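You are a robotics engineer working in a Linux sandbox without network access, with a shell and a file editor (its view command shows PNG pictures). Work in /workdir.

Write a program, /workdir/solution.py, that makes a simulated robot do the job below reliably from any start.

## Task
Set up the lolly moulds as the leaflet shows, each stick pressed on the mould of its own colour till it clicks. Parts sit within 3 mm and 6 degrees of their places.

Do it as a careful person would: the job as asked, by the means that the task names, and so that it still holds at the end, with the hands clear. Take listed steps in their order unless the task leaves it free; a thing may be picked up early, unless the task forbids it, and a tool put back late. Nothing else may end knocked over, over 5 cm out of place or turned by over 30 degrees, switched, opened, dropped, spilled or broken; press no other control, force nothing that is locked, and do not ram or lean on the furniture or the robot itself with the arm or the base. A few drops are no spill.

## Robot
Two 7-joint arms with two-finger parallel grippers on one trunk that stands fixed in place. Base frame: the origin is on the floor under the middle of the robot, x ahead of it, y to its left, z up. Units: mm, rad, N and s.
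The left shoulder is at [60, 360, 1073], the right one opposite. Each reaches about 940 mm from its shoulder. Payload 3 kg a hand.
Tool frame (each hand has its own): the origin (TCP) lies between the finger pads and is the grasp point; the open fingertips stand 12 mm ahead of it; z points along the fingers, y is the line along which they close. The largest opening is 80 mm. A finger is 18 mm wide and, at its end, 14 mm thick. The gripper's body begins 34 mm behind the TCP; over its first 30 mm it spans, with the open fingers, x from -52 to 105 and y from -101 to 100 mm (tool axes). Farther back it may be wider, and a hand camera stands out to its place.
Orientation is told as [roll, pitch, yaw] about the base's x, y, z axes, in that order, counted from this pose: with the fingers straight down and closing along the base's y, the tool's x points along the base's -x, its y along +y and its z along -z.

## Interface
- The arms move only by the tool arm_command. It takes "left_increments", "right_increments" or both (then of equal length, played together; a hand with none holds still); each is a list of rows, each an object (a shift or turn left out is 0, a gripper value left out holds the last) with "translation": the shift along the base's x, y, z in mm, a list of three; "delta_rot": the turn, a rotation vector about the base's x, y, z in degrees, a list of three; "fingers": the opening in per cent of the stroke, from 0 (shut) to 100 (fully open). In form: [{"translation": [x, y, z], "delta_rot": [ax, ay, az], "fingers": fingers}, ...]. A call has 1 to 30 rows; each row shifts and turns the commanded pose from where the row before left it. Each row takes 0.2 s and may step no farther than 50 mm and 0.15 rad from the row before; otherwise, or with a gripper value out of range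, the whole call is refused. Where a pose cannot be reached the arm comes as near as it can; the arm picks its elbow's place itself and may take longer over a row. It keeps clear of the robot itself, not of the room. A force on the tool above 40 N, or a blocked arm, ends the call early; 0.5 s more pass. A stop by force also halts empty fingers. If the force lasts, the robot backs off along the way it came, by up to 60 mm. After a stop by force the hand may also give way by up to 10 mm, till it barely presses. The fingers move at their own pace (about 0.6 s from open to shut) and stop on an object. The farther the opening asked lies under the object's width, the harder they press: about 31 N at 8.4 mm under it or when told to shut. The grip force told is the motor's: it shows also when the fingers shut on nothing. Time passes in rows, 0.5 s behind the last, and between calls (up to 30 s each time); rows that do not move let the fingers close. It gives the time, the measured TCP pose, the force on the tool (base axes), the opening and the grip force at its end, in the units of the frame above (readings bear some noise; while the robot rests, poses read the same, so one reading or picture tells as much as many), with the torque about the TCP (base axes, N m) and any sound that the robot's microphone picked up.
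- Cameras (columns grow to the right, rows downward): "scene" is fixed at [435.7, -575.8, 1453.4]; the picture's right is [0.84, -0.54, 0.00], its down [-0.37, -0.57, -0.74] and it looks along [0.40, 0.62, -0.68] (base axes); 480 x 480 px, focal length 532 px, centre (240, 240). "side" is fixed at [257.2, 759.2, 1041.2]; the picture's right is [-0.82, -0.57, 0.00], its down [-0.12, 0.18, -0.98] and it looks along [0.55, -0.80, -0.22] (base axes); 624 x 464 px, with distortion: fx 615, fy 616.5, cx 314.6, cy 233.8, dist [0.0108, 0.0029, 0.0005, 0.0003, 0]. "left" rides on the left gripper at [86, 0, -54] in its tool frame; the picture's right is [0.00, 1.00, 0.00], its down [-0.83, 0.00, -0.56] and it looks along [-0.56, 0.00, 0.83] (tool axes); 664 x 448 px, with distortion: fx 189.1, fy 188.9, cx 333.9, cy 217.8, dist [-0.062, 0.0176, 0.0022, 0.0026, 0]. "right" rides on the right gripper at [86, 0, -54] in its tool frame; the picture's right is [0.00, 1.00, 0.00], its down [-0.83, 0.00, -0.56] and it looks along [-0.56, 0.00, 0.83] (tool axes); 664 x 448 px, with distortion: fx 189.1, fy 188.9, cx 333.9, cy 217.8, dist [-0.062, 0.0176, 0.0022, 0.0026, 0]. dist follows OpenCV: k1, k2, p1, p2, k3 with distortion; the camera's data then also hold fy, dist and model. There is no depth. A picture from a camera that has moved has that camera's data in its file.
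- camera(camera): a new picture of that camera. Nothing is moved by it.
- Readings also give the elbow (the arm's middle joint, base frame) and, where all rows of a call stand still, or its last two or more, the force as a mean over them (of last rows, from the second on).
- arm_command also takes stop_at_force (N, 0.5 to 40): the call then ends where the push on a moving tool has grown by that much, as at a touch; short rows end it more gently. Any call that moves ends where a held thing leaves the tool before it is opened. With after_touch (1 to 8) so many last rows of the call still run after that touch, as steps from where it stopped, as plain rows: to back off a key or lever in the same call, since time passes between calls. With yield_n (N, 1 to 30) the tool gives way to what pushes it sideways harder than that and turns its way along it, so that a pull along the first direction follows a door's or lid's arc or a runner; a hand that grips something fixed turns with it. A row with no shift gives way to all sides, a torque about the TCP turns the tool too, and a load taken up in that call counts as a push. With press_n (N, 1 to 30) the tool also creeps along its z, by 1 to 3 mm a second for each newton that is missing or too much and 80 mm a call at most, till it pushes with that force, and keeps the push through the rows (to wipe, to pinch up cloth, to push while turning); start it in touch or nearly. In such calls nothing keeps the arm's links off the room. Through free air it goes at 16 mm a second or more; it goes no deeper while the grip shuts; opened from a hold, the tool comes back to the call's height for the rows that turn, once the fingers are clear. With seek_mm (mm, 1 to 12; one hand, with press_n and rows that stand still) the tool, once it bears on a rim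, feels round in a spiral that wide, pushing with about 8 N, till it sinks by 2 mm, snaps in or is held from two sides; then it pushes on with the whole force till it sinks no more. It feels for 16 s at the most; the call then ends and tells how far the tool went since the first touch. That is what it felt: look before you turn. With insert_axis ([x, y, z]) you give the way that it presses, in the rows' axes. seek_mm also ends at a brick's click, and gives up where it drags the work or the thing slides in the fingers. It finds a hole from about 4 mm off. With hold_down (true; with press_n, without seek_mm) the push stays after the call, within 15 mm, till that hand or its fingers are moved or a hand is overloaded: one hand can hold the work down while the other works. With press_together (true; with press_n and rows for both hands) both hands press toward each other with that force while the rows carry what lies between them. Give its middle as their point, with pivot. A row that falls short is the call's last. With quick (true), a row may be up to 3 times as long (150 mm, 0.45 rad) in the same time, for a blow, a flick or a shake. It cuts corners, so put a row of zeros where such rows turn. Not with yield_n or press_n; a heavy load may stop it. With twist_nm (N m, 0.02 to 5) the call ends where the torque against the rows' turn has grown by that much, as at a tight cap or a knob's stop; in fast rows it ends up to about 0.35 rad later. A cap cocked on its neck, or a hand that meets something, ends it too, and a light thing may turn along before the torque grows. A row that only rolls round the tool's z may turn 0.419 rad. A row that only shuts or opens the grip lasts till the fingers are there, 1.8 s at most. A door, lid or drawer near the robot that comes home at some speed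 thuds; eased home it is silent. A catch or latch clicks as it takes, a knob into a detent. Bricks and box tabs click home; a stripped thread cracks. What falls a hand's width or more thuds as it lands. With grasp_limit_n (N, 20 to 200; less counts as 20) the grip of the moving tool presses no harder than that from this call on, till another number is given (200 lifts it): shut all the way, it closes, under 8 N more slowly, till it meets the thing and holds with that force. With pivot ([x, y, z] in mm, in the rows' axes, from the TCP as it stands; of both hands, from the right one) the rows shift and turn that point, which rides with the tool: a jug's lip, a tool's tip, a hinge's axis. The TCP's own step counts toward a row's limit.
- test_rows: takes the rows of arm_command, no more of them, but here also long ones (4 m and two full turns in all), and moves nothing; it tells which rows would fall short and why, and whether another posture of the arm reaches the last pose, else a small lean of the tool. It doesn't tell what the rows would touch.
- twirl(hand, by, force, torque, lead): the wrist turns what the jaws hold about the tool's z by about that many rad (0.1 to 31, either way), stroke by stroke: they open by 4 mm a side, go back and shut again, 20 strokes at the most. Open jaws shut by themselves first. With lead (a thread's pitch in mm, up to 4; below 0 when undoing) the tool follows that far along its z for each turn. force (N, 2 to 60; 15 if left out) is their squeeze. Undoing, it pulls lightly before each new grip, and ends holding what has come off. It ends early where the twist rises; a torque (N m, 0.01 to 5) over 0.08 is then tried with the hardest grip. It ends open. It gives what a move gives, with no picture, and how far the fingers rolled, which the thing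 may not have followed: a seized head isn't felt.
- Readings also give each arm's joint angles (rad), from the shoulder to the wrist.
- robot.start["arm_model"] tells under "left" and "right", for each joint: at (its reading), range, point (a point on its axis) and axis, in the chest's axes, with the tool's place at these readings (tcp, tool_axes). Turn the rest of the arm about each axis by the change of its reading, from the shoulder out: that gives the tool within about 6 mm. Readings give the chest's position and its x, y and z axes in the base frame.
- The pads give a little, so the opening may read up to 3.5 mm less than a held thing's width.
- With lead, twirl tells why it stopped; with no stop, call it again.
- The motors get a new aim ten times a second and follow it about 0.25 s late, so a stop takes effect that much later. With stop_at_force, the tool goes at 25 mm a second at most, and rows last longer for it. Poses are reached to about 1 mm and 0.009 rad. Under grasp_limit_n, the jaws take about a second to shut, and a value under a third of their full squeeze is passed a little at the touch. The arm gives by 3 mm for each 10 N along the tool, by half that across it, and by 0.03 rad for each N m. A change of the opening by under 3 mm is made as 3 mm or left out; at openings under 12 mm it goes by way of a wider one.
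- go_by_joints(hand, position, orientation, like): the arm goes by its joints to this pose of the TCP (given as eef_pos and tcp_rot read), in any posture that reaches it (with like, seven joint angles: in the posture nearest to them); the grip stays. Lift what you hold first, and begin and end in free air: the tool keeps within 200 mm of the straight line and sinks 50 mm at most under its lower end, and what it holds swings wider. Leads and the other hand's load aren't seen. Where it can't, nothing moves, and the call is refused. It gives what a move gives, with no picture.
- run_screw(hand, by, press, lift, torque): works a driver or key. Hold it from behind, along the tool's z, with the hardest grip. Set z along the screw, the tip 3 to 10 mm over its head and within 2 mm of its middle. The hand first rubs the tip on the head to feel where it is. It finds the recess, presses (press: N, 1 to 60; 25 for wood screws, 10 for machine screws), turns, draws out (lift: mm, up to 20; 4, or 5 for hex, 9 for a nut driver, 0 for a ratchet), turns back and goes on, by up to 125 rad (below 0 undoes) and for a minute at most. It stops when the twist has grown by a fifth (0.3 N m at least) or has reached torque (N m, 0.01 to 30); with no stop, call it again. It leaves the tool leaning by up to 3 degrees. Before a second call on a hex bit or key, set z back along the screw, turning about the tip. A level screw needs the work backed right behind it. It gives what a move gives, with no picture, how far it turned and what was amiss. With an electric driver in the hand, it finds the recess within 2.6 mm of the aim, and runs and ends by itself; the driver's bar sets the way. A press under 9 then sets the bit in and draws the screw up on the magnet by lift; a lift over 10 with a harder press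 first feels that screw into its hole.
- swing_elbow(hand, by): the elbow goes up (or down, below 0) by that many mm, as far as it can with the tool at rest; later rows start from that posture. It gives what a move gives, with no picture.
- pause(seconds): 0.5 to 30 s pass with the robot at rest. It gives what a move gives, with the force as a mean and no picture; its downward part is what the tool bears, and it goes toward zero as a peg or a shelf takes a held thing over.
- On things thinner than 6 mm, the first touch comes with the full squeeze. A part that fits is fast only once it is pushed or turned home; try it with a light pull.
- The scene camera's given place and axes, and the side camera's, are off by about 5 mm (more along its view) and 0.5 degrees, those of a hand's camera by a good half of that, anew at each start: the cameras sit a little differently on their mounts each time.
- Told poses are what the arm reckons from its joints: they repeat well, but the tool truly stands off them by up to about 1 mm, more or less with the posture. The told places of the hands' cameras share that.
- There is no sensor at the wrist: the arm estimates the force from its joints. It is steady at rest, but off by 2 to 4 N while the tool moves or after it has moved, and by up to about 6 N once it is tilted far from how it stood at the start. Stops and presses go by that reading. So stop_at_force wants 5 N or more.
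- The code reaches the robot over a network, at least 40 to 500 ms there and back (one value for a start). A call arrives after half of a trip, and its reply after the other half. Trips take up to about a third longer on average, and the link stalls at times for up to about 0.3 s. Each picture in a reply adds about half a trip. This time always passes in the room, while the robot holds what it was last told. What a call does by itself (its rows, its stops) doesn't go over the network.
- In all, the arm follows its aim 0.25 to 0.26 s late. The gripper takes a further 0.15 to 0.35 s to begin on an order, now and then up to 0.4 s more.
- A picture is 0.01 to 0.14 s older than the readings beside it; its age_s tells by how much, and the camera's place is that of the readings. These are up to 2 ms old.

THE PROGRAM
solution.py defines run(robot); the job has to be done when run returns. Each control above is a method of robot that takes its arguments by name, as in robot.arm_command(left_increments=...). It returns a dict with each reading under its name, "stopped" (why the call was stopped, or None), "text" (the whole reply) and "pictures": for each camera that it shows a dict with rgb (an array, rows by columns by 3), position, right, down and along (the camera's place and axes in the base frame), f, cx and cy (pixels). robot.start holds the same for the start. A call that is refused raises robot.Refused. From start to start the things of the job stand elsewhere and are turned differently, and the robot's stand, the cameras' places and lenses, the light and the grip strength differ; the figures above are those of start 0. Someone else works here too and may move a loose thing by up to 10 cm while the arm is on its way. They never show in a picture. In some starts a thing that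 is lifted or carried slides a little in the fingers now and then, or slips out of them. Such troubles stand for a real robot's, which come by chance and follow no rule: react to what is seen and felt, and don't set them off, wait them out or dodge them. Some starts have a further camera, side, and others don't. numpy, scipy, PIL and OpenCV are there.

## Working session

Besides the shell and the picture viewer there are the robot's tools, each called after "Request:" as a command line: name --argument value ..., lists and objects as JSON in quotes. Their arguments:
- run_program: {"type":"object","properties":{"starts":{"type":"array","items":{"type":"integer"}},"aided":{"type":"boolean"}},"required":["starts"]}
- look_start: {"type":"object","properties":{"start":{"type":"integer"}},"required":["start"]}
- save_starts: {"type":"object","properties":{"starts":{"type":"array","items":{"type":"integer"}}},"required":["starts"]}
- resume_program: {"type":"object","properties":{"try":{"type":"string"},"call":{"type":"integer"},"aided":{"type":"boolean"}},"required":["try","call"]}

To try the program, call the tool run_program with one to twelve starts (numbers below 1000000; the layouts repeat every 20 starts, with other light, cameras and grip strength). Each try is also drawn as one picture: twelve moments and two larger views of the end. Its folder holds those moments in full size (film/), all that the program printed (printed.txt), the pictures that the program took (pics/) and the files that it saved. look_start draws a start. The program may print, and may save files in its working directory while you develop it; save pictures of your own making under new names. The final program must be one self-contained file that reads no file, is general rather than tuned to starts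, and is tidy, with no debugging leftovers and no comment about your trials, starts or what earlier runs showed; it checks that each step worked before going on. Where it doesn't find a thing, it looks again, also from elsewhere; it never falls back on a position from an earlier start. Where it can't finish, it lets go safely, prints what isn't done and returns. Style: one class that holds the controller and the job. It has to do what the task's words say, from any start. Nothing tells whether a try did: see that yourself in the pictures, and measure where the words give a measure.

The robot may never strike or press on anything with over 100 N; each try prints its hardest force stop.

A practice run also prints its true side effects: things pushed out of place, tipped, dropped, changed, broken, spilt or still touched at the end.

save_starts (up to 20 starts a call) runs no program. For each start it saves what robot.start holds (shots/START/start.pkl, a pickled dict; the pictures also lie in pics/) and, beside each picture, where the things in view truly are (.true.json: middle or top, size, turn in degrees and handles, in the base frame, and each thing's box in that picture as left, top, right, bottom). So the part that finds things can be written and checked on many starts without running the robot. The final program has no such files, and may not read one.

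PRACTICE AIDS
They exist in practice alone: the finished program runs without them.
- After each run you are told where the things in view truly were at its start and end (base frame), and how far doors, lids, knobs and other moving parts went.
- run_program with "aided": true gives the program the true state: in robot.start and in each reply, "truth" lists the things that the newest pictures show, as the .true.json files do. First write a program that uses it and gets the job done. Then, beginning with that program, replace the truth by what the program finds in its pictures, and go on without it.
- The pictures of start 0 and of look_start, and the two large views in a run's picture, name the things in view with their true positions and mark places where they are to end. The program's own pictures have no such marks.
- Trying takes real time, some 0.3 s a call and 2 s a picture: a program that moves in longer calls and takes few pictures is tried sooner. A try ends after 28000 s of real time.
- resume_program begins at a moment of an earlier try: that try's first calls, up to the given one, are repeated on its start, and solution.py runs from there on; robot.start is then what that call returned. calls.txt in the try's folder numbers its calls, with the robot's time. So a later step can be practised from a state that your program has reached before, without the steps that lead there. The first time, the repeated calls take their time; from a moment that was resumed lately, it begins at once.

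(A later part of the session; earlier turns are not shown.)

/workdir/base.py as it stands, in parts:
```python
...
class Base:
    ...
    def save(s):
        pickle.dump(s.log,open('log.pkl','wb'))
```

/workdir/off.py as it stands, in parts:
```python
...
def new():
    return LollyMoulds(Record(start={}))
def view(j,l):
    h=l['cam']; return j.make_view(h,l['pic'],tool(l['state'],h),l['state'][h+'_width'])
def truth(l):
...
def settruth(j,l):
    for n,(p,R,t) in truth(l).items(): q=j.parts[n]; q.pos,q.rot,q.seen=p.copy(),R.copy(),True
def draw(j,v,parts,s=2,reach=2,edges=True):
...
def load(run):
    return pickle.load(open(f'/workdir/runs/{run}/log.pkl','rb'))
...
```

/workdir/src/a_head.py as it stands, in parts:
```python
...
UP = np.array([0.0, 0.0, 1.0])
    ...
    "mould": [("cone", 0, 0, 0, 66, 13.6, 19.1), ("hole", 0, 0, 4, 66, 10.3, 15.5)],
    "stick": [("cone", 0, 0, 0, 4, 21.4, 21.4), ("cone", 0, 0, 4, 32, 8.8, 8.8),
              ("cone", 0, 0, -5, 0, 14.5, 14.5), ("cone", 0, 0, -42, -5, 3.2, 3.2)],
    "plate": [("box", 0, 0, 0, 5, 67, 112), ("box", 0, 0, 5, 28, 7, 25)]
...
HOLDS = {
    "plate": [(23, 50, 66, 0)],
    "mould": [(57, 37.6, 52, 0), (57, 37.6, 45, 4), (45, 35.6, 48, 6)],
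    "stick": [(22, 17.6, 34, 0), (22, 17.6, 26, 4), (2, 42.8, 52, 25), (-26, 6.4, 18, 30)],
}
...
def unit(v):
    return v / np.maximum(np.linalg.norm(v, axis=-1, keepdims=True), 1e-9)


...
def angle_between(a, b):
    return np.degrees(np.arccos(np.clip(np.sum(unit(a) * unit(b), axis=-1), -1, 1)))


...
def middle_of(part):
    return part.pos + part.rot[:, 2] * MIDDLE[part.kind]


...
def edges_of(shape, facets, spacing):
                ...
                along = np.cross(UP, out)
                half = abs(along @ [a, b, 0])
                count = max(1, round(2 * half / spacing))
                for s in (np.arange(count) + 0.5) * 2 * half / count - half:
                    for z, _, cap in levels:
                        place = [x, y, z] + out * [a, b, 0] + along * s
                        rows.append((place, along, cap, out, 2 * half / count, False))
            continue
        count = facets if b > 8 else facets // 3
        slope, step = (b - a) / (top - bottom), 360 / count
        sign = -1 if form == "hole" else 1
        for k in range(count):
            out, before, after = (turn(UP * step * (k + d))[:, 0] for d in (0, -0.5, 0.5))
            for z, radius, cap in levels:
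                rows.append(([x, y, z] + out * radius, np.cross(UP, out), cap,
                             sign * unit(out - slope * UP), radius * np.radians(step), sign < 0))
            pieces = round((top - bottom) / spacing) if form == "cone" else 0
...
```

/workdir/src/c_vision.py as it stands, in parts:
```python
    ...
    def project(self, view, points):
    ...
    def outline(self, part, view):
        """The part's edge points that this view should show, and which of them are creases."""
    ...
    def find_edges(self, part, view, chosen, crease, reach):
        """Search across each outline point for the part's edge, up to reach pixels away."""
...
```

```bash
cd /workdir; cat src/e_job.py; cat devtail.py
```

```text
    # ------------------------------------------------------------------ planning

    def goal(self, part):
        """Where a part belongs, going by where the thing under it really is."""
        if part is self.plate:
            rot = self.stand.rot @ turn(UP * 180 * (part.rot[:, 0] @ self.stand.rot[:, 0] < 0))
            return self.stand.pos + PLATE_SEAT * UP, rot
        if part.kind == "stick":
            mould = self.parts[f"{part.paint} mould"]
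            return mould.pos + MOULD_HEIGHT * mould.rot[:, 2], np.eye(3)
        ahead = self.plate.rot @ turn(UP * 180 * (self.plate.rot[:, 0] @ self.stand.rot[:, 0] < 0))
        slot = [*self.slots[part.paint], MOULD_SEAT - PLATE_SEAT]
        return self.plate.pos + ahead @ slot, np.eye(3)

    def support_of(self, part):
        if part.kind == "stick":
            return self.parts[f"{part.paint} mould"]
        return self.stand if part is self.plate else self.plate

    def in_place(self, part):
        pos, rot = self.goal(part)
        off = part.pos - pos
        turned = np.linalg.norm(turn_of(part.rot @ rot.T)) if part is self.plate else lean_of(part)
        return (part.seen and np.hypot(*off[:2]) < 2.8 and abs(off[2]) < 3.5 and turned < 5
                and (part.clicked or part.kind != "stick"))

    def free_spots(self, part, hand):
        """A few clear spots on the work top, among the things, that this hand reaches."""
        points = self.obstacles(but=part)[:, :2]
        spots = np.mgrid[ROOM[0, 0]:ROOM[1, 0]:15, ROOM[0, 1]:ROOM[1, 1]:15].reshape(2, -1).T
        spots = spots[[cv2.pointPolygonTest(self.work_area, tuple(s), True) > 15 for s in spots]]
        room = np.array([np.linalg.norm(points - spot, axis=1).min() for spot in spots])
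        off_stand = abs((spots - self.stand.pos[:2]) @ self.stand.rot[:2, :2]) > [67, 112]
        far = np.linalg.norm(spots - SHOULDER[hand][:2], axis=1)
        merit = np.minimum(room, 90) - 0.05 * np.linalg.norm(spots - part.pos[:2], axis=1)
        merit[(room < 40) | (far > 770) | ~off_stand.any(1)] = -np.inf
        chosen = []
        while len(chosen) < 3 and np.isfinite(merit.max(initial=-np.inf)):
            chosen.append(np.r_[spots[merit.argmax()], self.floor])
            merit[np.linalg.norm(spots - chosen[-1][:2], axis=1) < 50] = -np.inf
        return chosen

    def resting_poses(self, part, hand, purpose):
        """Poses to put a part in: its goal, upright for a better grip, or lying more handily."""
        if purpose == "goal":
            return [self.goal(part)]
        poses = []
        if purpose == "upright" and part.kind == "stick":  # with its stem in its mould or the rack
            for hole in [self.goal(part)[0]] + [part.home] * (part.home is not None):
                towards = unit((SHOULDER[hand] - hole) * [1, 1, 0])
                for height, lean in ((16, 0), (28, 0), (24, 14)):
                    rot = turn(np.cross(UP, towards) * -lean)
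                    poses.append((hole + (height - 42) * UP + 42 * rot[:, 2], rot))
            return poses
        for spot in self.free_spots(part, hand):
            if purpose == "upright":
                poses.append((spot, np.eye(3)))
                continue
            for around in (25, 0, 55):
                lean = 85 if part.kind == "mould" else 114
                rot = turn(UP * (bearing(hand, spot) + SIDE[hand] * around)) @ turn([0, -lean, 0])
                pos = spot - MIDDLE[part.kind] * rot[:, 2] * [1, 1, 0]
                poses.append((pos - UP * (self.fine[part.kind].place @ rot[2]).min(), rot))
        return poses

    def plan_placing(self, hand, held, purpose, poses, points):
        """The best (cost, tool pose) that brings a held part to one of the poses, or None."""
        part = held.part
        grip_lean = angle_between(held.rot[:, 2], -UP)
        if purpose != "lying" and not held.by_top:
            return None
        if purpose == "goal" and grip_lean > (38 if part.kind == "stick" else 52):
            return None
        spins = turn(np.outer(np.arange(0, 360, 180 if part.kind in FLAT else 6), UP))
        options = []
        for rank, (pos, rot) in enumerate(poses):
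            rots = rot @ spins @ held.rot.T
            places = pos - rots @ held.pos
            costs = strain(hand, places, rots) + 3 * rank
            options += [(costs[k], places[k], rots[k]) for k in np.argsort(costs)[:20]]
        best = None
        for cost, pos, rot in sorted(options, key=lambda option: option[0]):
            if cost >= (best[0] if best else np.inf):
                break
            path = [(pos + UP * rise, rot) for rise in (0, 20, 45)]
            gap = self.clearance(hand, path, held.width + 12, points, self.floor - 2)
            cost += 2 * max(7 - gap, 0)
            if gap > 2.5 and (not best or cost < best[0]):
                best = cost, (pos, rot)
        return best

    def grasps(self, part, hand):
        """Ways for a hand to take a part, cheapest first."""
        standing = lean_of(part) < 40 or part.kind in FLAT
        leans = np.array([22, 28, 34, 15, 8, 0, 42]) if standing else np.arange(-140, 141, 8)
        spins = np.arange(0, 360, 180 if part.kind in FLAT else 8 if standing else 10)
        spins, leans = (grid.ravel() for grid in np.meshgrid(spins, leans))
        rots = part.rot @ tool_rot(spins, leans)
        grasps = []
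        for height, width, opening, cost in HOLDS[part.kind]:
            for back in (0,) if standing else (0, 4, 8):
                places = part.pos + height * part.rot[:, 2] - back * rots[:, :, 2]
                costs = strain(hand, places, rots) + 0.3 * abs(leans - 22) + cost + back
                costs += 6 * (hand != self.hand) + 30 * abs(rots[:, 2, 1])
                for k in np.flatnonzero(np.isfinite(costs) & (rots[:, 2, 2] < -0.55)):
                    along = lean_of(part) < 40 and part.kind not in FLAT
                    away = part.rot[:, 2] if along else unit(UP - rots[k, 2, 1] * rots[k, :, 1])
                    grasps.append(Record(
                        part=part, hand=hand, cost=costs[k], tool=(places[k], rots[k]), away=away,
                        pos=(part.pos - places[k]) @ rots[k], rot=rots[k].T @ part.rot, width=width,
                        opening=opening, by_top=height > 10, style=(hand, height, back, leans[k])))
        return grasps

    def plan_grasp(self, part):
        """A grasp that is free and in reach and lets the part be put where it is of most use."""
        points = self.obstacles(but=part)
        own = self.skin[part.kind].place @ part.rot.T + part.pos
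        floor = min(self.floor, own[:, 2].min())
        grasps = sorted((g for hand in SIDE for g in self.grasps(part, hand)), key=lambda g: g.cost)
        gaps = {}
        for purpose in ("goal", "upright", "lying")[:1 if part is self.plate else 3]:
            poses = {hand: self.resting_poses(part, hand, purpose) for hand in SIDE}
            placings, options = {}, []
            for number, grasp in enumerate(grasps):
                if len(options) >= 12 and grasp.cost > min(option[0] for option in options):
                    break
                if number not in gaps:
                    gaps[number] = self.room_for(grasp, points, own, floor)
                if gaps[number] < 2:
                    continue
                if grasp.style not in placings or part is self.plate:
                    placings[grasp.style] = self.plan_placing(
                        grasp.hand, grasp, purpose, poses[grasp.hand], points)
                if placings[grasp.style]:
                    cost = grasp.cost + placings[grasp.style][0] + 2 * max(9 - gaps[number], 0)
                    options.append((cost, grasp))
            for _, grasp in sorted(options, key=lambda option: option[0])[:25]:
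                pos, rot = grasp.tool
                above = (pos + 75 * grasp.away, rot)
                if self.can_reach(grasp.hand, [above, grasp.tool]):
                    grasp.purpose = purpose
                    return grasp
        raise RuntimeError(f"there is no way to take hold of the {part.name}")

    def room_for(self, grasp, points, own, floor):
        """The gap that a grasp and the way to it leave; 0 if the hand would meet the part or floor."""
        pos, rot = grasp.tool
        if self.clearance(grasp.hand, [grasp.tool], grasp.opening, own, floor) < 1.2:
            return 0
        path = [(pos + rise * grasp.away, rot) for rise in (0, 15, 35, 70)]
        return self.clearance(grasp.hand, path, grasp.opening, points, -np.inf)

    # ------------------------------------------------------------------ handling

    def take(self, part):
        """Go to a part and close on it. False if it is not where it was: then it is planned anew."""
        grasp = self.plan_grasp(part)
        self.use(grasp.hand)
        pos, rot = grasp.tool
        planned = Record(**vars(part))
        ahead = unit(rot[:, 0] * [1, 1, 0])
        for rise, back in ((75, 15), (30, 0), (0, 0)):
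            shift = part.pos - planned.pos
            twist = part.rot @ planned.rot.T if part.kind in FLAT else np.eye(3)
            pose = (pos + shift + rise * grasp.away - back * ahead, twist @ rot)
            if back:
                self.travel(pose, opening=grasp.opening)
            elif rise:
                self.move(pose, step=25)
            elif not self.move(pose, step=10, stop_at_force=9):
                raise RuntimeError(f"the hand met something on its way to the {part.name}")
            view = self.look()
            before = Record(**vars(part))
            found = self.follow(part, view)
            if back:
                for other in self.parts.values():
                    near = other.seen and np.linalg.norm(other.pos - part.pos) < 190
                    if near and other is not part and not self.is_covered(other):
                        if not self.track(other, [view]) and other.due > 40:
                            self.follow(other, view)
                gap = self.room_for(grasp, self.obstacles(but=part), np.zeros((0, 3)), -np.inf)
                found = found and (gap > 1 or None)
            turned = np.linalg.norm(turn_of(part.rot @ before.rot.T)) * (part.kind in FLAT)
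            if not found or np.linalg.norm(part.pos - before.pos) > 3.5 or turned > 3:
                part.seen = found is not False
                self.move((pose[0] + (75 - rise) * grasp.away, pose[1]), step=20)
                return False
        self.grip(0)
        if not -4 < self.width() - grasp.width < 3:
            self.grip(grasp.opening)
            raise RuntimeError(f"the fingers did not close well on the {part.name}")
        grasp.width = self.width()
        pos, rot = self.tool()
        grasp.pos, grasp.rot = (part.pos - pos) @ rot * [1, 0, 1], rot.T @ part.rot
        grasp.origin = (pos, rot)
        self.held = grasp
        return True

    def check_grip(self, view):
        """Measure how the part sits in the fingers; return how far it slid, or None if unclear."""
        held, part = self.held, self.held.part
        pos, rot = view.tool
        part.pos, part.rot = pos + rot @ held.pos, rot @ held.rot
        trials = []
        for pitch in (0.3, 6):  # it may have slid; it has turned only if that fits much better
            trial = Record(**vars(part))
            prior = (part.pos, part.rot, rot, (3, 1, 3, 0.15, pitch, 0.3))
            self.refine([trial], [view], [prior], (10, 7, 4, 3, 2, 2))
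            trials.append(trial)
        trial = trials[int(trials[1].support > trials[0].support + 0.12)]
        change = np.linalg.norm(trial.pos - part.pos)
        if not self.confirmed(trial) or change > 14:
            return None
        part.pos, part.rot = trial.pos, trial.rot
        held.pos, held.rot = (part.pos - pos) @ rot, rot.T @ part.rot
        return change

    def tool_for(self, pose, like):
        """The tool pose that brings the held part to a pose, turned as much like a given one as can be."""
        held = self.held
        rot = like @ held.rot
        if held.part.kind in FLAT:
            rot = min((pose[1] @ turn(UP * half) for half in (0, 180)),
                      key=lambda option: np.linalg.norm(option - rot))
        else:
            rot = turn(swing_between(rot[:, 2], pose[1][:, 2])) @ rot
        rot = rot @ held.rot.T
        return pose[0] - rot @ held.pos, rot

    def let_go(self, rise=70):
        """Open the fingers just enough and draw the hand up and away from the part."""
        opening = self.held.width + 12
        self.held = None
        self.grip(opening)
        pos, rot = self.tool()
        self.move((pos + 30 * UP, rot), (pos + rise * UP - 12 * unit(rot[:, 0] * [1, 1, 0]), rot), step=20)

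    def carry(self):
        """Lift the held part and put it in its place, or else down where it can be taken better."""
        held, part = self.held, self.held.part
        pos, rot = self.tool()
        off = part.pos - self.goal(part)[0]
        if part.kind == "stick" and np.hypot(*off[:2]) < 6 and off[2] < 24 and lean_of(part) < 10:
            return self.insert(rot)
        if not self.move((pos + 12 * held.away, rot), step=6, stop_at_force=22):
            raise RuntimeError(f"the {part.name} is caught")
        self.move((pos + 60 * held.away, rot), step=25)
        self.check_grip(self.look())
        points = self.obstacles(but=part)
        for purpose in ("goal", "upright", "lying")[:1 if part is self.plate else 3]:
            poses = self.resting_poses(part, self.hand, purpose)
            while poses:
                plan = self.plan_placing(self.hand, held, purpose, poses, points)
                if plan and self.can_reach(self.hand, [(plan[1][0] + 50 * UP, plan[1][1]), plan[1]]):
                    return self.put_in_place(plan[1]) if purpose == "goal" else self.put_aside(plan[1])
                poses = poses[1:] if plan else []
        raise RuntimeError(f"the {part.name} cannot be put anywhere as it is held")

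    def put_aside(self, pose):
        part = self.held.part
        self.travel((pose[0] + 35 * UP, pose[1]))
        self.check_grip(self.look())
        self.move(pose, step=6, stop_at_force=6)
        pos, rot = self.tool()
        part.pos, part.rot, part.seen = pos + rot @ self.held.pos, rot @ self.held.rot, False
        self.let_go()
        self.study(part)

    def put_in_place(self, pose):
        """From a little way off, measure the target and the held part in one picture; then go in."""
        part, below = self.held.part, self.support_of(self.held.part)
        back = {"plate": 105, "mould": 10, "stick": 20}[part.kind] * unit(pose[1][:, 0] * [1, 1, 0])
        points = self.obstacles(but=part)
        for rise in range(40, 200, 6):
            path = [(pose[0] + rise * UP - share * back, pose[1]) for share in (1, 0.5, 0)]
            if self.clearance(self.hand, path, self.width(), points, self.floor, self.held) > 13:
                break
        self.travel(path[0])
        for _ in range(6):
            view = self.look()
            self.check_grip(view)
            before = below.pos
            if not self.follow(below, view):
                raise RuntimeError(f"the {below.name} is not to be seen where it was")
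            if np.linalg.norm(below.pos - before) < 3.5:
                break
            pose = self.tool_for(self.goal(part), pose[1])
            self.travel((pose[0] + rise * UP - back, pose[1]))
        pose = self.tool_for(self.goal(part), pose[1])
        self.move((pose[0] + rise * UP, pose[1]), step=25)
        self.insert(pose[1])

    def insert(self, like):
        """Hover just short of the fit, check the grip once more and lower the part till it sits."""
        part = self.held.part
        hover = {"plate": 22, "mould": 42, "stick": 22}[part.kind]
        for attempt in range(3):
            for _ in range(4):
                pos, rot = self.tool_for(self.goal(part), like)
                self.move((pos + hover * UP, rot), step=15)
                self.settle((pos + hover * UP, rot))
                if self.check_grip(self.look()) < 0.8:
                    break
            pos, rot = self.tool_for(self.goal(part), like)
            if part.kind == "stick":
                part.clicked = seated = self.press((pos, rot))
            else:
                self.move((pos - 6 * UP, rot), step=4, stop_at_force=7)
                seated = self.tool()[0][2] - pos[2] < 4
            if seated:
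                break
        else:
            raise RuntimeError(f"the {part.name} does not go into its place")
        part.pos, part.rot = self.goal(part)
        self.let_go()
        self.check_seat(part)

    def press(self, pose):
        """Push a stick down, a little harder each time, until it clicks or the push is too hard."""
        force = f"{self.hand}_contact_force"
        idle, depth = self.state[force][2], 1.0
        if not self.move((pose[0] - depth * UP, pose[1]), step=3, stop_at_force=28):
            return False
        while not self.state.get("heard") and self.state[force][2] - idle < 28 and depth < 28:
            self.command([{"translation": [0, 0, -2.5]}])
            depth += 2.5
        clicked = bool(self.state.get("heard"))
        slack = self.tool()[0][2] - (pose[0][2] - depth)
        self.command([{"translation": [0, 0, max(slack, 0) / 2]}] * 2)
        return clicked

    def check_seat(self, part):
        """See that a part just let go of sits where it should."""
        seat = Record(**vars(part))
        if not self.track(part, [self.look()], (3, 3, 0.5, 1, 1, 3)) or not self.in_place(part):
            self.study(part)
        if self.in_place(part):
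            level = turn(swing_between(part.rot[:, 2], UP))
            top = part.pos + MOULD_HEIGHT * (part.kind == "mould") * (part.rot[:, 2] - UP)
            part.pos, part.rot = np.r_[top[:2], seat.pos[2]], level @ part.rot
        else:
            part.clicked = False

    def make_safe(self):
        """After trouble: put a held part back where it came from, and raise the hand."""
        for _ in range(2):
            try:
                if self.held:
                    held, (pos, rot) = self.held, self.tool()
                    if np.linalg.norm(pos - held.origin[0]) > 15:
                        self.move((pos + 30 * UP, rot), step=15, stop_at_force=25)
                        self.travel((held.origin[0] + 55 * held.away, held.origin[1]))
                    self.move(held.origin, step=5, stop_at_force=7)
                    self.let_go()
                elif self.hand:
                    pos, rot = self.tool()
                    self.move((pos + UP * np.clip(self.floor + 150 - pos[2], 0, 90), rot), step=20)
                return
            except (RuntimeError, self.robot.Refused) as trouble:
                print(f"Trouble: {trouble}.")
        if self.held:
            self.let_go()

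    # ------------------------------------------------------------------ the job

    def steps(self):
        """The parts in the leaflet's order: the plate, the moulds row by row, then the sticks."""
        return [self.plate] + [self.parts[f"{colour} {kind}"]
                               for kind in ("mould", "stick") for colour in self.slots]

    def fit_part(self, part):
        """Get one part into its place, whatever happens to it on the way."""
        troubles = 0
        for _ in range(16):
            if self.in_place(part) or troubles > 4:
                return
            try:
                if not part.seen:
                    self.find_again(part)
                elif self.take(part):
                    self.carry()
            except (RuntimeError, self.robot.Refused) as trouble:
                print(f"Trouble: {trouble}.")
                troubles += 1
                self.make_safe()
                part.seen = False

    def inspect(self):
        """Look the set over from three sides; what is out of place then counts as not done."""
        self.use(self.hand or "left")
        views = [self.look_at(self.stand.pos + 70 * UP, *side) for side in CLOSE_LOOKS]
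        for part in self.steps():
            if self.in_place(part) and not self.is_covered(part):
                part.seen = self.track(part, views, (4, 4, 2, 2, 2, 3)) or part.due < 40
                part.clicked = part.clicked and self.in_place(part)

    def run(self):
        try:
            self.survey()
            self.read_leaflet()
            for _ in range(3):
                for part in self.steps():
                    below = self.support_of(part)
                    if below is self.stand or self.in_place(below):
                        self.fit_part(part)
                self.inspect()
                if all(self.in_place(part) for part in self.steps()):
                    break
        except (RuntimeError, self.robot.Refused) as trouble:
            print(f"Trouble: {trouble}.")
        self.make_safe()
        try:
            self.park()
        except (RuntimeError, self.robot.Refused) as trouble:
            print(f"Trouble: {trouble}.")
        left = [part.name for part in self.steps() if not self.in_place(part)]
        if left or not self.slots:
            print("Not done:", ", ".join(left) if self.slots else "the whole set")
        else:
            print("Done: the plate, six moulds and six sticks are in place.")


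def run(robot):
    LollyMoulds(robot).run()


# ---- development harness
import pickle, time, traceback
def true_pose(t):
    n=t['name']; c=np.array(t['centre'],float)
    if n=='holed lolly plate': return 'plate',c,14.0
    if 'lolly mould' in n and n.split()[0] in COLOURS: return n.replace('lolly ',''),c,33.0
    if 'lolly stick' in n: return n.replace('lolly ',''),c,-4.5
class Dev(LollyMoulds):
    def __init__(s,robot):
        super().__init__(robot); s.f=open('log.txt','w'); s.pics=[]; s.T={}; s.calls=0; s.t0=time.time()
    def say(s,*a): print(f"[{s.state['clock']:.0f}]",*a,file=s.f,flush=True)
    def err(s,p):
        if p.name=='stand': return f"stand {np.round(p.pos-[785,33,730],1)} yaw {turn_of(p.rot)[2]:.2f} s{p.support:.2f}/{p.due}"
        if p.name not in s.T: return f'{p.name} {p.pos.round(1)} lean {lean_of(p):.1f} s{p.support:.2f}/{p.due}'
        c,h,t=s.T[p.name]
        y=f" yaw {(turn_of(p.rot)[2]-t['yaw'])%180-90:.1f}" if p.kind=='plate' else ''
        return f"{p.name} {np.round(p.pos+h*p.rot[:,2]-c,1)} lean {lean_of(p):.1f}/{t['tilt']}{y} s{p.support:.2f}/{p.due}"
    def look(s):
        r=s.robot.camera(camera=s.hand); pic=r['pictures'][s.hand]
        for t in r.get('truth',[]):
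            q=true_pose(t)
            if q: s.T[q[0]]=(q[1],q[2],t)
        import copy
        s.pics.append(dict(cam=s.hand,pic=pic,state={k:v for k,v in s.state.items() if k not in('pictures','truth')},reply={'truth':r.get('truth',[])},tag='',parts=copy.deepcopy(s.parts),mounts=dict(s.mounts),floor=s.floor,rack=s.rack,area=s.work_area,slots=s.slots))
        return s.make_view(s.hand,pic,s.tool(),s.width())
    def command(s,rows,**k):
        try: return super().command(rows,**k)
        finally:
            if s.state['stopped'] or s.state.get('heard'): s.say('   cmd',s.state.get('heard'),str(s.state['stopped'])[:90],s.tool()[0],s.state[s.hand+'_contact_force'])
    def survey(s):
        super().survey(); s.say('mounts',{h:(m[0].round(1).tolist(),turn_of(m[1]).round(2).tolist()) for h,m in s.mounts.items()},'floor',round(s.floor,1))
        for p in s.parts.values(): s.say('  ',s.err(p),p.seen)
    def maps_in(s,v):
        r=super().maps_in(v); s.say('map',len(s.pics)-1,[''.join(c[0] for c in m) for m in r]); return r
    def plan_grasp(s,p):
        t=time.time(); g=super().plan_grasp(p); sw,ro=swing_and_roll(g.hand,*g.tool)
        s.say('PLAN',p.name,p.pos.round(),f'lean {lean_of(p):.0f}',g.purpose,[x if isinstance(x,str) else int(x) for x in g.style],'open',g.opening,f'roll {ro:.0f} tilt {np.linalg.norm(sw):.0f} {time.time()-t:.1f}s'); return g
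    def follow(s,p,v):
        b=p.pos; r=super().follow(p,v); s.say('  follow',len(s.pics)-1,r,s.err(p),f'moved {np.linalg.norm(p.pos-b):.1f}'); return r
    def check_grip(s,v):
        r=super().check_grip(v); s.say('  grip',len(s.pics)-1,s.err(s.held.part),f'chg {r:.1f}',s.held.pos.round(1),f'{angle_between(s.held.rot[:,2],-UP):.1f} w{s.width()}'); return r
    def press(s,pose):
        r=super().press(pose); s.say('  press',r,(s.tool()[0]-pose[0]).round(1),s.state[s.hand+'_contact_force']); return r
    def check_seat(s,p):
        super().check_seat(p); s.say('  seat',len(s.pics)-1,s.in_place(p),s.err(p),'off',(p.pos-s.goal(p)[0]).round(1))
    def study(s,p):
        super().study(p); s.say('  study',len(s.pics)-1,p.seen,s.err(p),'lost:',[q.name for q in s.parts.values() if not q.seen])
    def put_aside(s,pose):
        s.say('ASIDE',pose[0].round(),np.round(np.r_[swing_and_roll(s.hand,*pose)])); super().put_aside(pose)
    def make_safe(s):
        s.say('SAFE',traceback.format_exc()[-200:].split('\n')[-2]); super().make_safe()
    def inspect(s):
        super().inspect()
        for p in s.steps(): s.say('  insp',s.in_place(p),s.err(p),(p.pos-s.goal(p)[0]).round(1))
#HOOK
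def run(robot):
    d=Dev(robot)
    try: d.run()
    finally:
        d.say('real',round(time.time()-d.t0),'pics',len(d.pics))
        for p in d.pics: p['parts']={n:vars(q) for n,q in p['parts'].items()}
        pickle.dump(d.pics,open('log.pkl','wb'))
```

```bash
cd /workdir; cat off.py; echo ------; cat t7.py; echo ------; cat t5.py; echo -----; cat t2.py; echo ----; cat m1.py; ls runs
```

```text
"""offline harness"""
import pickle,numpy as np,cv2,time
from vt import tool,save
def source():
    import glob
    return ''.join(open(f).read() for f in sorted(glob.glob('/workdir/src/[a-z]_*.py')))
G={}; open('v/off_src.py','w').write(source()); exec(compile(source(),'v/off_src.py','exec'),G); globals().update({k:v for k,v in G.items() if not k.startswith('__')})
def new():
    return LollyMoulds(Record(start={}))
def view(j,l):
    h=l['cam']; return j.make_view(h,l['pic'],tool(l['state'],h),l['state'][h+'_width'])
def truth(l):
    T={}
    for t in l['reply'].get('truth',[]):
        n=t['name']; c=np.array(t['centre'],float)
        if n=='holed lolly plate': T['plate']=(c-[0,0,14],turn(UP*(t['yaw']+90)),t)
        elif 'lolly mould' in n and n.split()[0] in COLOURS: T[n.replace('lolly ','')]=(c-[0,0,33],np.eye(3),t)
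        elif 'lolly stick' in n: T[n.replace('lolly ','')]=(c+[0,0,4.5],np.eye(3),t)
    T['stand']=(np.array([785,33,730.]),np.eye(3),{'tilt':0})
    return T
def settruth(j,l):
    for n,(p,R,t) in truth(l).items(): q=j.parts[n]; q.pos,q.rot,q.seen=p.copy(),R.copy(),True
def draw(j,v,parts,s=2,reach=2,edges=True):
    im=cv2.resize(v.picture['rgb'],None,fx=s,fy=s,interpolation=cv2.INTER_CUBIC)
    m=cv2.resize(v.clear,None,fx=s,fy=s); im[(m>0.2)&(m<0.8)]=(0,255,255)
    for q in parts:
        ch,cr=j.outline(q,v)
        if len(ch)<4: continue
        e=j.find_edges(q,v,ch,cr,reach); uv=j.project(v,j.fine[q.kind].place[ch]@q.rot.T+q.pos)
        for a,n,o,w in zip(uv,e.normal,e.offset,e.weight):
            c=(0,255,0) if w>0.2 and abs(o)<1.2 else (255,0,255)
            cv2.circle(im,tuple(np.int32((a*s+(s-1)/2)*16)),16,c,-1,cv2.LINE_AA,4)
    return im
def up(q,s=(50,50,50,.02,.02,30)): return (q.pos.copy(),q.rot.copy(),np.eye(3),np.array(s,float))
def load(run):
    return pickle.load(open(f'/workdir/runs/{run}/log.pkl','rb'))
def state(l,j=None,true=False):
    j=j or new(); j.mounts=dict(l['mounts']); j.slack=1.3; j.floor=l['floor']; j.rack=l['rack']; j.work_area=l['area']; j.slots=l['slots']; j.hand=l['cam']; j.state=l['state']
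    for n,q in l['parts'].items(): vars(j.parts[n]).update(q)
    if true:
        for n,(p,R,t) in truth(l).items():
            if t['tilt']<3: q=j.parts[n]; q.pos,q.rot,q.seen=p+[0.5,-0.3,1.3],R.copy(),True
    return j
------
from off import *
import collections
M=pickle.load(open('v/mounts.pkl','rb')); rng=np.random.default_rng(1); S=collections.defaultdict(list); shown=[]
for s in M:
    L=pickle.load(open(f'runs/007_start{s}/log.pkl','rb')); j=new(); j.slack=1.3
    j.mounts=dict(M[s])
    for i,l in enumerate(L):
        settruth(j,l); T=truth(l)
        for q in j.parts.values():
            if q.name in T: q.pos=q.pos+[0,0,1.1]
        if l['tag'] not in('pre','at','held','over','placed'): continue
        v=view(j,l); p,R=v.tool
        off={'pre':70,'placed':70}.get(l['tag'],0)
        q=min((j.parts[n] for n in T if n!='stand'),key=lambda q:np.linalg.norm(q.pos+UP*HOLDS[q.kind][0][0]+UP*off-p))
        if T[q.name][2]['tilt']>1: continue
        t=q.pos.copy(); q.pos=t+rng.normal(size=3)*[1.5,1.5,0]
        if l['tag'] in('held','over'):
            q.pos=t+R@(rng.normal(size=3)*[2,.3,2]); j.held=Record(part=q,pos=(q.pos-p)@R,rot=R.T@q.rot); ok=j.check_grip(v) is not None
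            tr=Record(**vars(q)); j.refine([tr],[v],[up(tr,[.01]*6)],(2,)); q.support,q.due=tr.support,tr.due
        else: ok=j.track(q,[v])
        hd=unit(R[:,0]*[1,1,0]); d=q.pos-t
        S[q.kind,l['tag']].append([d@hd,d@np.cross(UP,hd),d[2],lean_of(q),q.support,q.due,ok])
        if not ok or q.support<.7: print(s,i,q.name,l['tag'],ok,round(q.support,2),q.due)
        q.pos,q.rot=t,T[q.name][1]
np.set_printoptions(precision=2,suppress=True,linewidth=150)
for k,v in S.items():
    v=np.array(v); print(k,len(v),'mean',v[:,:6].mean(0),'sd',v[:,:3].std(0),'min s',v[:,4].min().round(2),v[:,5].min())
------
from off import *
import sys
L=load(sys.argv[1]); ims=[]
for a in sys.argv[2:]:
    i,n=a.split(':'); l=L[int(i)]; j=state(l,true=True); v=view(j,l); q=j.parts[n.replace('_',' ')]
    ok=j.track(q,[v]); im=draw(j,v,[q],s=3); u=j.project(v,middle_of(q))*3
    m=cv2.resize(j.painted(v,q.paint),None,fx=3,fy=3); m=np.dstack([np.uint8(m*255)]*3)
    c=[np.pad(x,((200,200),(200,200),(0,0)))[int(u[1]):int(u[1])+400,int(u[0])+20:int(u[0])+380] for x in (im,m)]
    ims.append(np.vstack(c)); print(a,ok,q.support,q.due)
save('v/a.png',np.hstack(ims))
-----
from off import *
import scipy.sparse as sp, scipy.sparse.linalg as sl, collections
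cols={}; prior={}
def col(k,s):
    if k not in cols: cols[k]=len(cols); prior[k]=s
    return cols[k]
R=[];C=[];Vv=[];Y=[];Wt=[];GR=[]; n=0; M={}
for s in (1,3,5,6,9,10,11,12):
    L=pickle.load(open(f'runs/007_start{s}/log.pkl','rb'))
    j=new()
    for h,idx in (('left',[0,1,2,3]),('right',[5,6,7,8])):
        V=[view(j,L[i]) for i in idx]
        for i in range(9): settruth(j,L[i])
        P=[q for q in j.parts.values() if q.kind!='stand' and (q.kind=='stick')==(h=='right')]
        j.refine(P,V,[up(q,(.1,.1,.1,.01,.01,.01)) for q in P],mount=h,reaches=(6,5,4,3,2,2,2))
    for i,l in enumerate(L):
        settruth(j,l); T=truth(l)
        if l['tag'] not in('survey','pre','at','placed'): continue
        v=view(j,l); eye,cam=j.camera_pose(v)
        for nme,q in j.parts.items():
            if nme not in T or T[nme][2]['tilt']>0.6 or np.linalg.norm(q.pos-eye)>400: continue
            if q.kind=='stand' and i>10: continue
            if q.kind=='mould' and q.pos[2]>733 or q.kind=='stick' and q.pos[2]>790: continue
            ch,cr=j.outline(q,v)
            if len(ch)<10: continue
            e=j.find_edges(q,v,ch,cr,3); E_=j.fine[q.kind]; pl=E_.place[ch]; arm=pl@q.rot.T
            px=j.project(v,(arm+q.pos)[:,None]+np.eye(4,3,-1)*.1); pull=((px[:,1:]-px[:,:1])*e.normal[:,None]).sum(2)*10
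            lev=np.radians(np.cross(arm+q.pos-eye,pull)); pl_=pull@q.rot
            for a in np.flatnonzero(e.weight>0.4):
                k=ch[a]; limb=abs(E_.along[k,2])>0.5; w=E_.wall[k]*[1,1,0]; w=unit(E_.out[k]*[1,1,0]); f=[]
                if q.kind in FLAT:
                    if E_.in_hole[k]:
                        big=abs(pl[a,1])<90; g=(q.kind,'hole' if big else 'post')
                        f+=[((g,'x'),pl_[a,0]*np.sign(pl[a,0]),3),((g,'y'),pl_[a,1]*np.sign(pl[a,1])*(abs(pl[a,1])>30),3)]
                    else: g=(q.kind,'x' if abs(w[0])>.5 else 'y')
                    f+=[(((q.kind,q.pos[2]>750),'z'),pl_[a,2],3)]
                else:
                    z=pl[a,2]; r=np.hypot(*pl[a,:2])
                    g=(q.kind,'limb',int(z//17) if q.kind=='mould' else int(round(r))) if limb else (q.kind,int(z),int(round(r)))
                    if not limb: f+=[(((q.kind,int(z)),'z'),pl_[a,2],3)]
                f+=[((g,'out'),pl_[a]@w,3),(((q.kind,bool(cr[a])),'px'),1,1)]
                f+=[(('m',s,l['cam'],b),x,3 if b<3 else .3) for b,x in enumerate(np.r_[pull[a]@cam.T,lev[a]@cam.T])]
                f+=[(('v',s,i,b),x,.3 if b<3 else .03) for b,x in enumerate(np.r_[pull[a],lev[a]])]
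                f+=[(('p',s,nme,tuple(q.pos.round()),b),x,.3) for b,x in enumerate(pull[a,:2])]
                for key,x,sg in f: R.append(n);C.append(col(key,sg));Vv.append(x)
                Y.append(e.offset[a]);Wt.append(e.weight[a]);GR.append(g);n+=1
    M[s]=dict(j.mounts)
A=sp.csr_matrix((Vv,(R,C)));Y=np.array(Y);Wt=np.array(Wt);r=Y*0
D=sp.diags([1/prior[k]**2 for k in cols])
for it in range(5):
    w=Wt/(1+(r/.4)**2); x=sl.spsolve((A.T@sp.diags(w)@A+D).tocsc(),A.T@(w*Y)); r=Y-A@x
print(n,'mad',np.median(abs(r))*1.48)
cnt=np.diff(A.tocsc().indptr)
for k in sorted([k for k in cols if k[0] not in('m','v','p')],key=str): print(k,round(x[cols[k]],2),cnt[cols[k]])
print('view sd',[round(np.std([x[c] for k,c in cols.items() if k[0]=='v' and k[-1]==b]),3) for b in range(6)])
for s in M:
    for h in SIDE:
        d=np.array([x[cols['m',s,h,b]] for b in range(6)]); sh,tw=M[s][h]; M[s][h]=(turn(d[3:])@sh+d[:3],turn(d[3:])@tw); print(s,h,M[s][h][0].round(1),turn_of(M[s][h][1]).round(2))
pickle.dump(M,open('v/mounts.pkl','wb'))
----
import pickle,sys,numpy as np,cv2
from vt import *
L=pickle.load(open(sys.argv[1],'rb'))
idx=[int(a) for a in sys.argv[3:]]
ims=[L[i]['pic']['rgb'] for i in idx]
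if len(ims)%2: ims.append(ims[0]*0)
save(sys.argv[2],np.vstack([np.hstack(ims[i:i+2]) for i in range(0,len(ims),2)]))
003_start11
004_start0
005_start0
006_start0
007_start1
007_start10
007_start11
007_start12
007_start2
007_start3
007_start4
007_start5
007_start6
007_start7
007_start8
007_start9
008_start0
009_start3
```

View /workdir/start0/pics/000_scene.png

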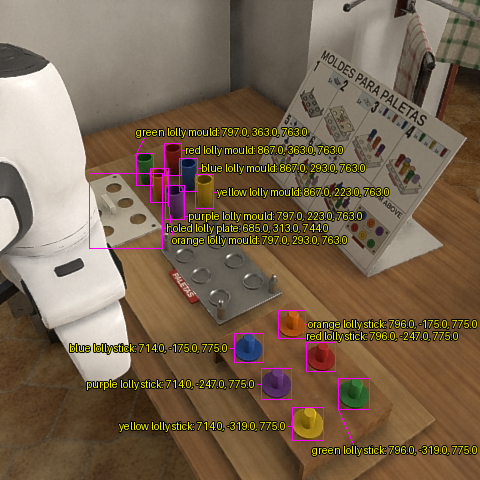

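```bash
cd /workdir; time python t7.py; time python t2.py 2>&1 | head -90
```

```text
1 51 orange stick at True 0.7 43
1 56 blue stick at False 1.0 45
3 57 blue stick held True 0.65 37
3 71 red stick at True 0.64 42
5 38 yellow mould over True 0.69 87
5 71 red stick at True 0.68 37
('plate', 'pre') 12 mean [ -0.    -0.68  -0.08   0.     0.99 206.67] sd [0.73 2.24 0.04] min s 0.99 204.0
('plate', 'at') 10 mean [  0.08  -0.3   -0.13   0.     0.8  152.8 ] sd [0.24 0.32 0.1 ] min s 0.71 136.0
('plate', 'held') 8 mean [  0.07  -0.27  -0.1    0.13   0.85 139.  ] sd [0.43 0.44 0.46] min s 0.79 132.0
('plate', 'over') 8 mean [ -0.13  -0.39  -0.06   0.1    0.85 138.38] sd [0.43 0.41 0.39] min s 0.79 131.0
('plate', 'placed') 8 mean [  0.22  -0.12  -0.01   0.     0.98 196.88] sd [0.32 0.24 0.05] min s 0.97 192.0
('mould', 'pre') 49 mean [ 0.06 -0.05  0.01  0.    0.97 90.94] sd [0.13 0.15 0.01] min s 0.89 66.0
('mould', 'at') 48 mean [ 0.08 -0.25  0.03  0.    0.92 79.15] sd [0.18 0.18 0.02] min s 0.77 60.0
('mould', 'held') 48 mean [ 0.04 -0.33  0.14  0.11  0.89 88.52] sd [0.37 0.32 0.32] min s 0.85 76.0
('mould', 'over') 48 mean [ 0.27 -0.27  0.17  0.13  0.89 90.56] sd [0.28 0.29 0.34] min s 0.69 76.0
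('mould', 'placed') 48 mean [ 0.03 -0.03 -0.    0.    0.99 70.33] sd [0.34 0.33 0.01] min s 0.96 69.0
('stick', 'pre') 48 mean [-0.24  0.02  0.    0.    1.   38.04] sd [0.48 0.37 0.  ] min s 0.95 38.0
('stick', 'at') 48 mean [-0.06 -0.18 -0.03  0.    0.9  43.06] sd [0.68 0.48 0.01] min s 0.64 37.0
('stick', 'held') 46 mean [-0.77 -0.2  -1.74  0.12  0.91 36.5 ] sd [0.42 0.34 0.63] min s 0.65 34.0
('stick', 'over') 46 mean [-0.7  -0.14 -1.71  0.2   0.92 28.59] sd [0.7  0.35 0.82] min s 0.81 25.0
('stick', 'placed') 47 mean [ 0.3   0.07 -0.    0.    0.96 38.45] sd [0.39 0.34 0.  ] min s 0.87 33.0
119240 mad 0.2453223734461757
(('mould', 'limb', 0), 'out') 0.06 3472
(('mould', 'limb', 1), 'out') 0.01 3492
(('mould', 'limb', 2), 'out') -0.03 2362
(('mould', 'limb', 3), 'out') -0.07 3362
(('mould', 0), 'z') 1.94 7940
(('mould', 0, 14), 'out') 0.23 7940
(('mould', 66), 'z') 1.01 32683
(('mould', 66, 15), 'out') -0.21 4397
(('mould', 66, 16), 'out') -0.22 15567
(('mould', 66, 19), 'out') 0.02 12719
(('mould', False), 'px') 0.03 33347
(('mould', True), 'px') 0.25 19964
(('plate', 'hole'), 'out') -0.81 11353
(('plate', 'hole'), 'x') -0.03 11353
(('plate', 'hole'), 'y') 0.01 11353
(('plate', 'post'), 'out') 0.09 1217
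(('plate', 'post'), 'x') -0.03 1217
(('plate', 'post'), 'y') -0.04 1217
(('plate', 'x'), 'out') -0.04 10081
(('plate', 'y'), 'out') 0.01 5750
(('plate', False), 'px') 0.12 28401
(('plate', np.False_), 'z') 0.9 10653
(('plate', np.True_), 'z') 1.01 17748
(('stand', 'x'), 'out') -0.37 3446
(('stand', 'y'), 'out') -0.37 1421
(('stand', False), 'px') 0.29 4867
(('stand', np.False_), 'z') 0.85 4867
(('stick', 'limb', 21), 'out') 0.07 1456
(('stick', 'limb', 9), 'out') 0.13 1518
(('stick', 0), 'z') 1.54 10936
(('stick', 0, 21), 'out') -0.07 10936
(('stick', 32), 'z') 1.64 7883
(('stick', 32, 9), 'out') -0.78 7883
(('stick', 4), 'z') 1.54 10868
(('stick', 4, 21), 'out') 0.09 10868
(('stick', False), 'px') -0.06 32661
view sd [np.float64(0.158), np.float64(0.165), np.float64(0.13), np.float64(0.009), np.float64(0.007), np.float64(0.008)]
1 left [-2.  -2.1 -6.4] [-0.18  0.27  0.01]
1 right [-2.7 -0.2  3.5] [-0.11 -0.3   0.31]
3 left [ 3.2 -0.   1.4] [-0.11 -0.08 -0.02]
3 right [-0.9  0.   3. ] [ 0.08 -0.04  0.02]
5 left [-2.3 -0.9 -7.3] [ 0.03 -0.13 -0.04]
5 right [-0.8  0.1  3.7] [-0.15 -0.02  0.15]
6 left [-2.4 -1.8  0.2] [-0.18  0.44 -0.42]
6 right [-2.5  2.1  0.4] [-0.33  0.03 -0.02]
9 left [-4.  -2.7  5. ] [-0.11 -0.09  0.02]
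9 right [ 0.1 -1.9  0.3] [ 0.16 -0.17  0.06]
10 left [0.2 0.6 4.4] [-0.14  0.05  0.27]
10 right [-1.9  2.4  3.6] [ 0.08 -0.03  0.12]
11 left [-1.7 -0.2 -0.8] [-0.13 -0.02 -0.13]
11 right [-1.6  1.   1.7] [-0.03 -0.01  0.01]
12 left [ 1.5  1.2 -1.3] [ 0.12 -0.1  -0.07]
12 right [ 0.5  1.7 -3.4] [-0.48 -0.2   0.01]
real	0m31.453s
user	0m30.977s
sys	0m0.533s

real	0m41.518s
user	0m41.089s
sys	0m0.600s
```

```bash
cd /workdir; cat > t8.py <<'E'
from off import *
import collections
M=pickle.load(open('v/mounts.pkl','rb')); S=collections.defaultdict(list); ims=[]
for s in M:
    L=pickle.load(open(f'runs/007_start{s}/log.pkl','rb')); j=new(); j.slack=1.3
    j.mounts=dict(M[s]); n=0
    for i,l in enumerate(L):
        settruth(j,l); T=truth(l)
        for q in j.parts.values():
            if q.name in T: q.pos=q.pos+[0,0,1.1]
        if l['tag'] not in('at','held','over','pre'): continue
        v=view(j,l); p,R=v.tool
        q=min((j.parts[n] for n in T if n!='stand'),key=lambda q:np.linalg.norm(q.pos+UP*HOLDS[q.kind][0][0]+UP*70*(l['tag']=='pre')-p))
        if T[q.name][2]['tilt']>1 or q.kind!='stick': continue
        ch,cr=j.outline(q,v); e=j.find_edges(q,v,ch,cr,3); E=j.fine['stick']; hd=unit(R[:,0]*[1,1,0])
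        for k,o,w in zip(ch,e.offset,e.weight):
            if w<.4: continue
            pl=E.place[k]; limb=abs(E.along[k,2])>.5; a=int(round(angle_between(pl*[1,1,0],hd)/45))*45
            S[l['tag'],'limb' if limb else int(pl[2]),int(round(np.hypot(*pl[:2]))),a].append(o)
        if l['tag'] in('held','over') and s in(3,9) and n<2:
            n+=1; im=draw(j,v,[q],s=4); u=j.project(v,middle_of(q))*4
            ims.append(im[int(u[1])-260:int(u[1])+240,int(u[0])-220:int(u[0])+220])
for k in sorted(S,key=str): print(k,len(S[k]),np.round(np.median(S[k]),2),np.round(np.std(S[k]),2))
save('v/a.png',np.vstack([np.hstack(ims[:2]),np.hstack(ims[2:])]))
E
python t8.py
```

```text
('at', 'limb', 21, 45) 33 -0.13 0.76
('at', 'limb', 21, 90) 35 -0.01 0.62
('at', 'limb', 9, 90) 86 0.5 0.75
('at', 0, 21, 0) 202 -0.96 0.69
('at', 0, 21, 45) 424 -0.62 0.75
('at', 0, 21, 90) 20 -0.15 0.7
('at', 32, 9, 135) 421 -0.83 0.89
('at', 32, 9, 180) 216 0.0 0.79
('at', 32, 9, 90) 293 -0.37 0.92
('at', 4, 21, 135) 266 0.88 0.66
('at', 4, 21, 90) 35 0.06 0.69
('held', 'limb', 21, 45) 28 -0.56 0.56
('held', 'limb', 21, 90) 37 -0.24 0.66
('held', 'limb', 9, 90) 91 0.53 0.9
('held', 0, 21, 0) 207 -0.3 0.65
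('held', 0, 21, 45) 412 -0.46 0.81
('held', 0, 21, 90) 16 -0.43 0.67
('held', 32, 9, 135) 341 -1.71 0.79
('held', 32, 9, 180) 197 -1.04 0.74
('held', 32, 9, 90) 240 -0.98 1.17
('held', 4, 21, 45) 1 -0.28 0.0
('held', 4, 21, 90) 8 -0.47 0.82
('over', 'limb', 21, 45) 35 -0.2 0.85
('over', 'limb', 21, 90) 28 -0.44 0.74
('over', 'limb', 9, 90) 91 0.6 0.97
('over', 0, 21, 45) 268 -0.64 0.85
('over', 0, 21, 90) 11 -0.48 0.6
('over', 32, 9, 135) 344 -1.64 0.72
('over', 32, 9, 180) 184 -1.22 0.72
('over', 32, 9, 90) 248 -0.94 1.13
('over', 4, 21, 45) 1 -0.83 0.0
('over', 4, 21, 90) 3 -1.0 0.64
('pre', 'limb', 21, 45) 87 -0.03 0.45
('pre', 'limb', 21, 90) 9 -0.17 0.3
('pre', 0, 21, 0) 216 -0.39 0.5
('pre', 0, 21, 45) 344 -0.15 0.49
('pre', 0, 21, 90) 14 -0.42 0.23
('pre', 4, 21, 135) 432 0.27 0.53
('pre', 4, 21, 180) 215 0.25 0.61
('pre', 4, 21, 45) 88 -0.04 0.45
('pre', 4, 21, 90) 418 0.11 0.43
```

View /workdir/v/a.png

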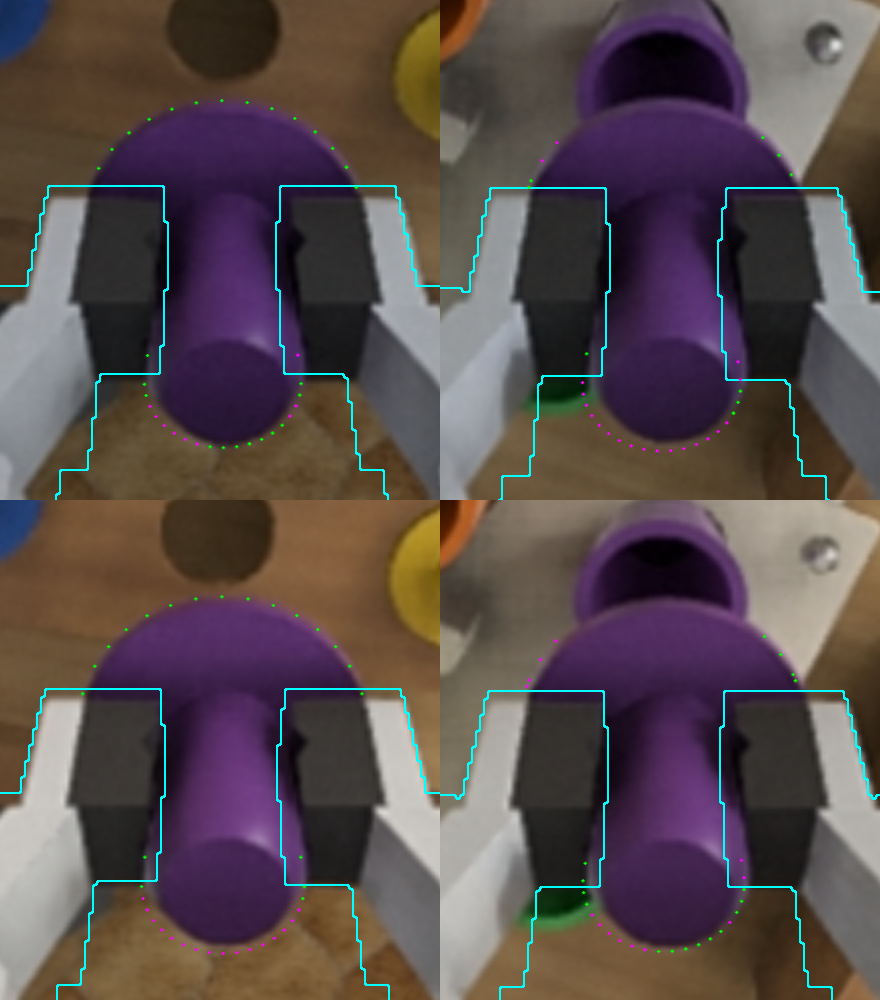

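```bash
cd /workdir; python - <<'E'
import re
s=open('src/a_head.py').read()
s=s.replace('''    "stick": [("cone", 0, 0, 0, 4, 21.4, 21.4), ("cone", 0, 0, 4, 32, 8.8, 8.8),
              ("cone", 0, 0, -5, 0, 14.5, 14.5), ("cone", 0, 0, -42, -5, 3.2, 3.2)],''','''    "stick": [("cone", 0, 0, 0, 4, 21.4, 21.4), ("cone", 0, 0, 4, 28, 9, 9), ("cone", 0, 0, 28, 32, 9, 7.4),
              ("cone", 0, 0, -5, 0, 14.5, 14.5), ("cone", 0, 0, -42, -5, 3.2, 3.2)],''')
s=s.replace("count = facets if b > 8 else facets // 3","count = facets if a > 8 else facets // 3")
open('src/a_head.py','w').write(s)
E
python t8.py | grep -v pre
```

```text
('at', 'limb', 21, 45) 33 -0.13 0.76
('at', 'limb', 21, 90) 35 -0.01 0.62
('at', 'limb', 8, 135) 27 1.18 0.89
('at', 'limb', 8, 90) 62 0.61 0.92
('at', 0, 21, 0) 202 -0.96 0.69
('at', 0, 21, 45) 424 -0.62 0.75
('at', 0, 21, 90) 20 -0.15 0.7
('at', 32, 7, 135) 370 1.53 0.84
('at', 32, 7, 180) 142 1.89 0.67
('at', 32, 7, 90) 21 0.81 1.01
('at', 4, 21, 135) 262 0.84 0.66
('at', 4, 21, 90) 35 0.06 0.69
('held', 'limb', 21, 45) 28 -0.56 0.56
('held', 'limb', 21, 90) 37 -0.24 0.66
('held', 'limb', 8, 135) 25 0.85 0.7
('held', 'limb', 8, 90) 65 -0.01 1.06
('held', 'limb', 9, 90) 1 1.56 0.0
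('held', 0, 21, 0) 207 -0.3 0.65
('held', 0, 21, 45) 412 -0.46 0.81
('held', 0, 21, 90) 16 -0.43 0.67
('held', 32, 7, 135) 402 0.8 0.87
('held', 32, 7, 180) 201 1.37 0.79
('held', 32, 7, 90) 25 0.57 0.98
('held', 4, 21, 45) 1 -0.28 0.0
('held', 4, 21, 90) 8 -0.47 0.82
('over', 'limb', 21, 45) 35 -0.2 0.85
('over', 'limb', 21, 90) 28 -0.44 0.74
('over', 'limb', 8, 135) 28 0.56 0.9
('over', 'limb', 8, 90) 61 0.18 1.15
('over', 0, 21, 45) 268 -0.64 0.85
('over', 0, 21, 90) 11 -0.48 0.6
('over', 32, 7, 135) 418 0.81 0.93
('over', 32, 7, 180) 196 1.13 0.82
('over', 32, 7, 90) 16 0.0 0.9
('over', 4, 21, 45) 1 -0.83 0.0
('over', 4, 21, 90) 3 -1.0 0.64
```

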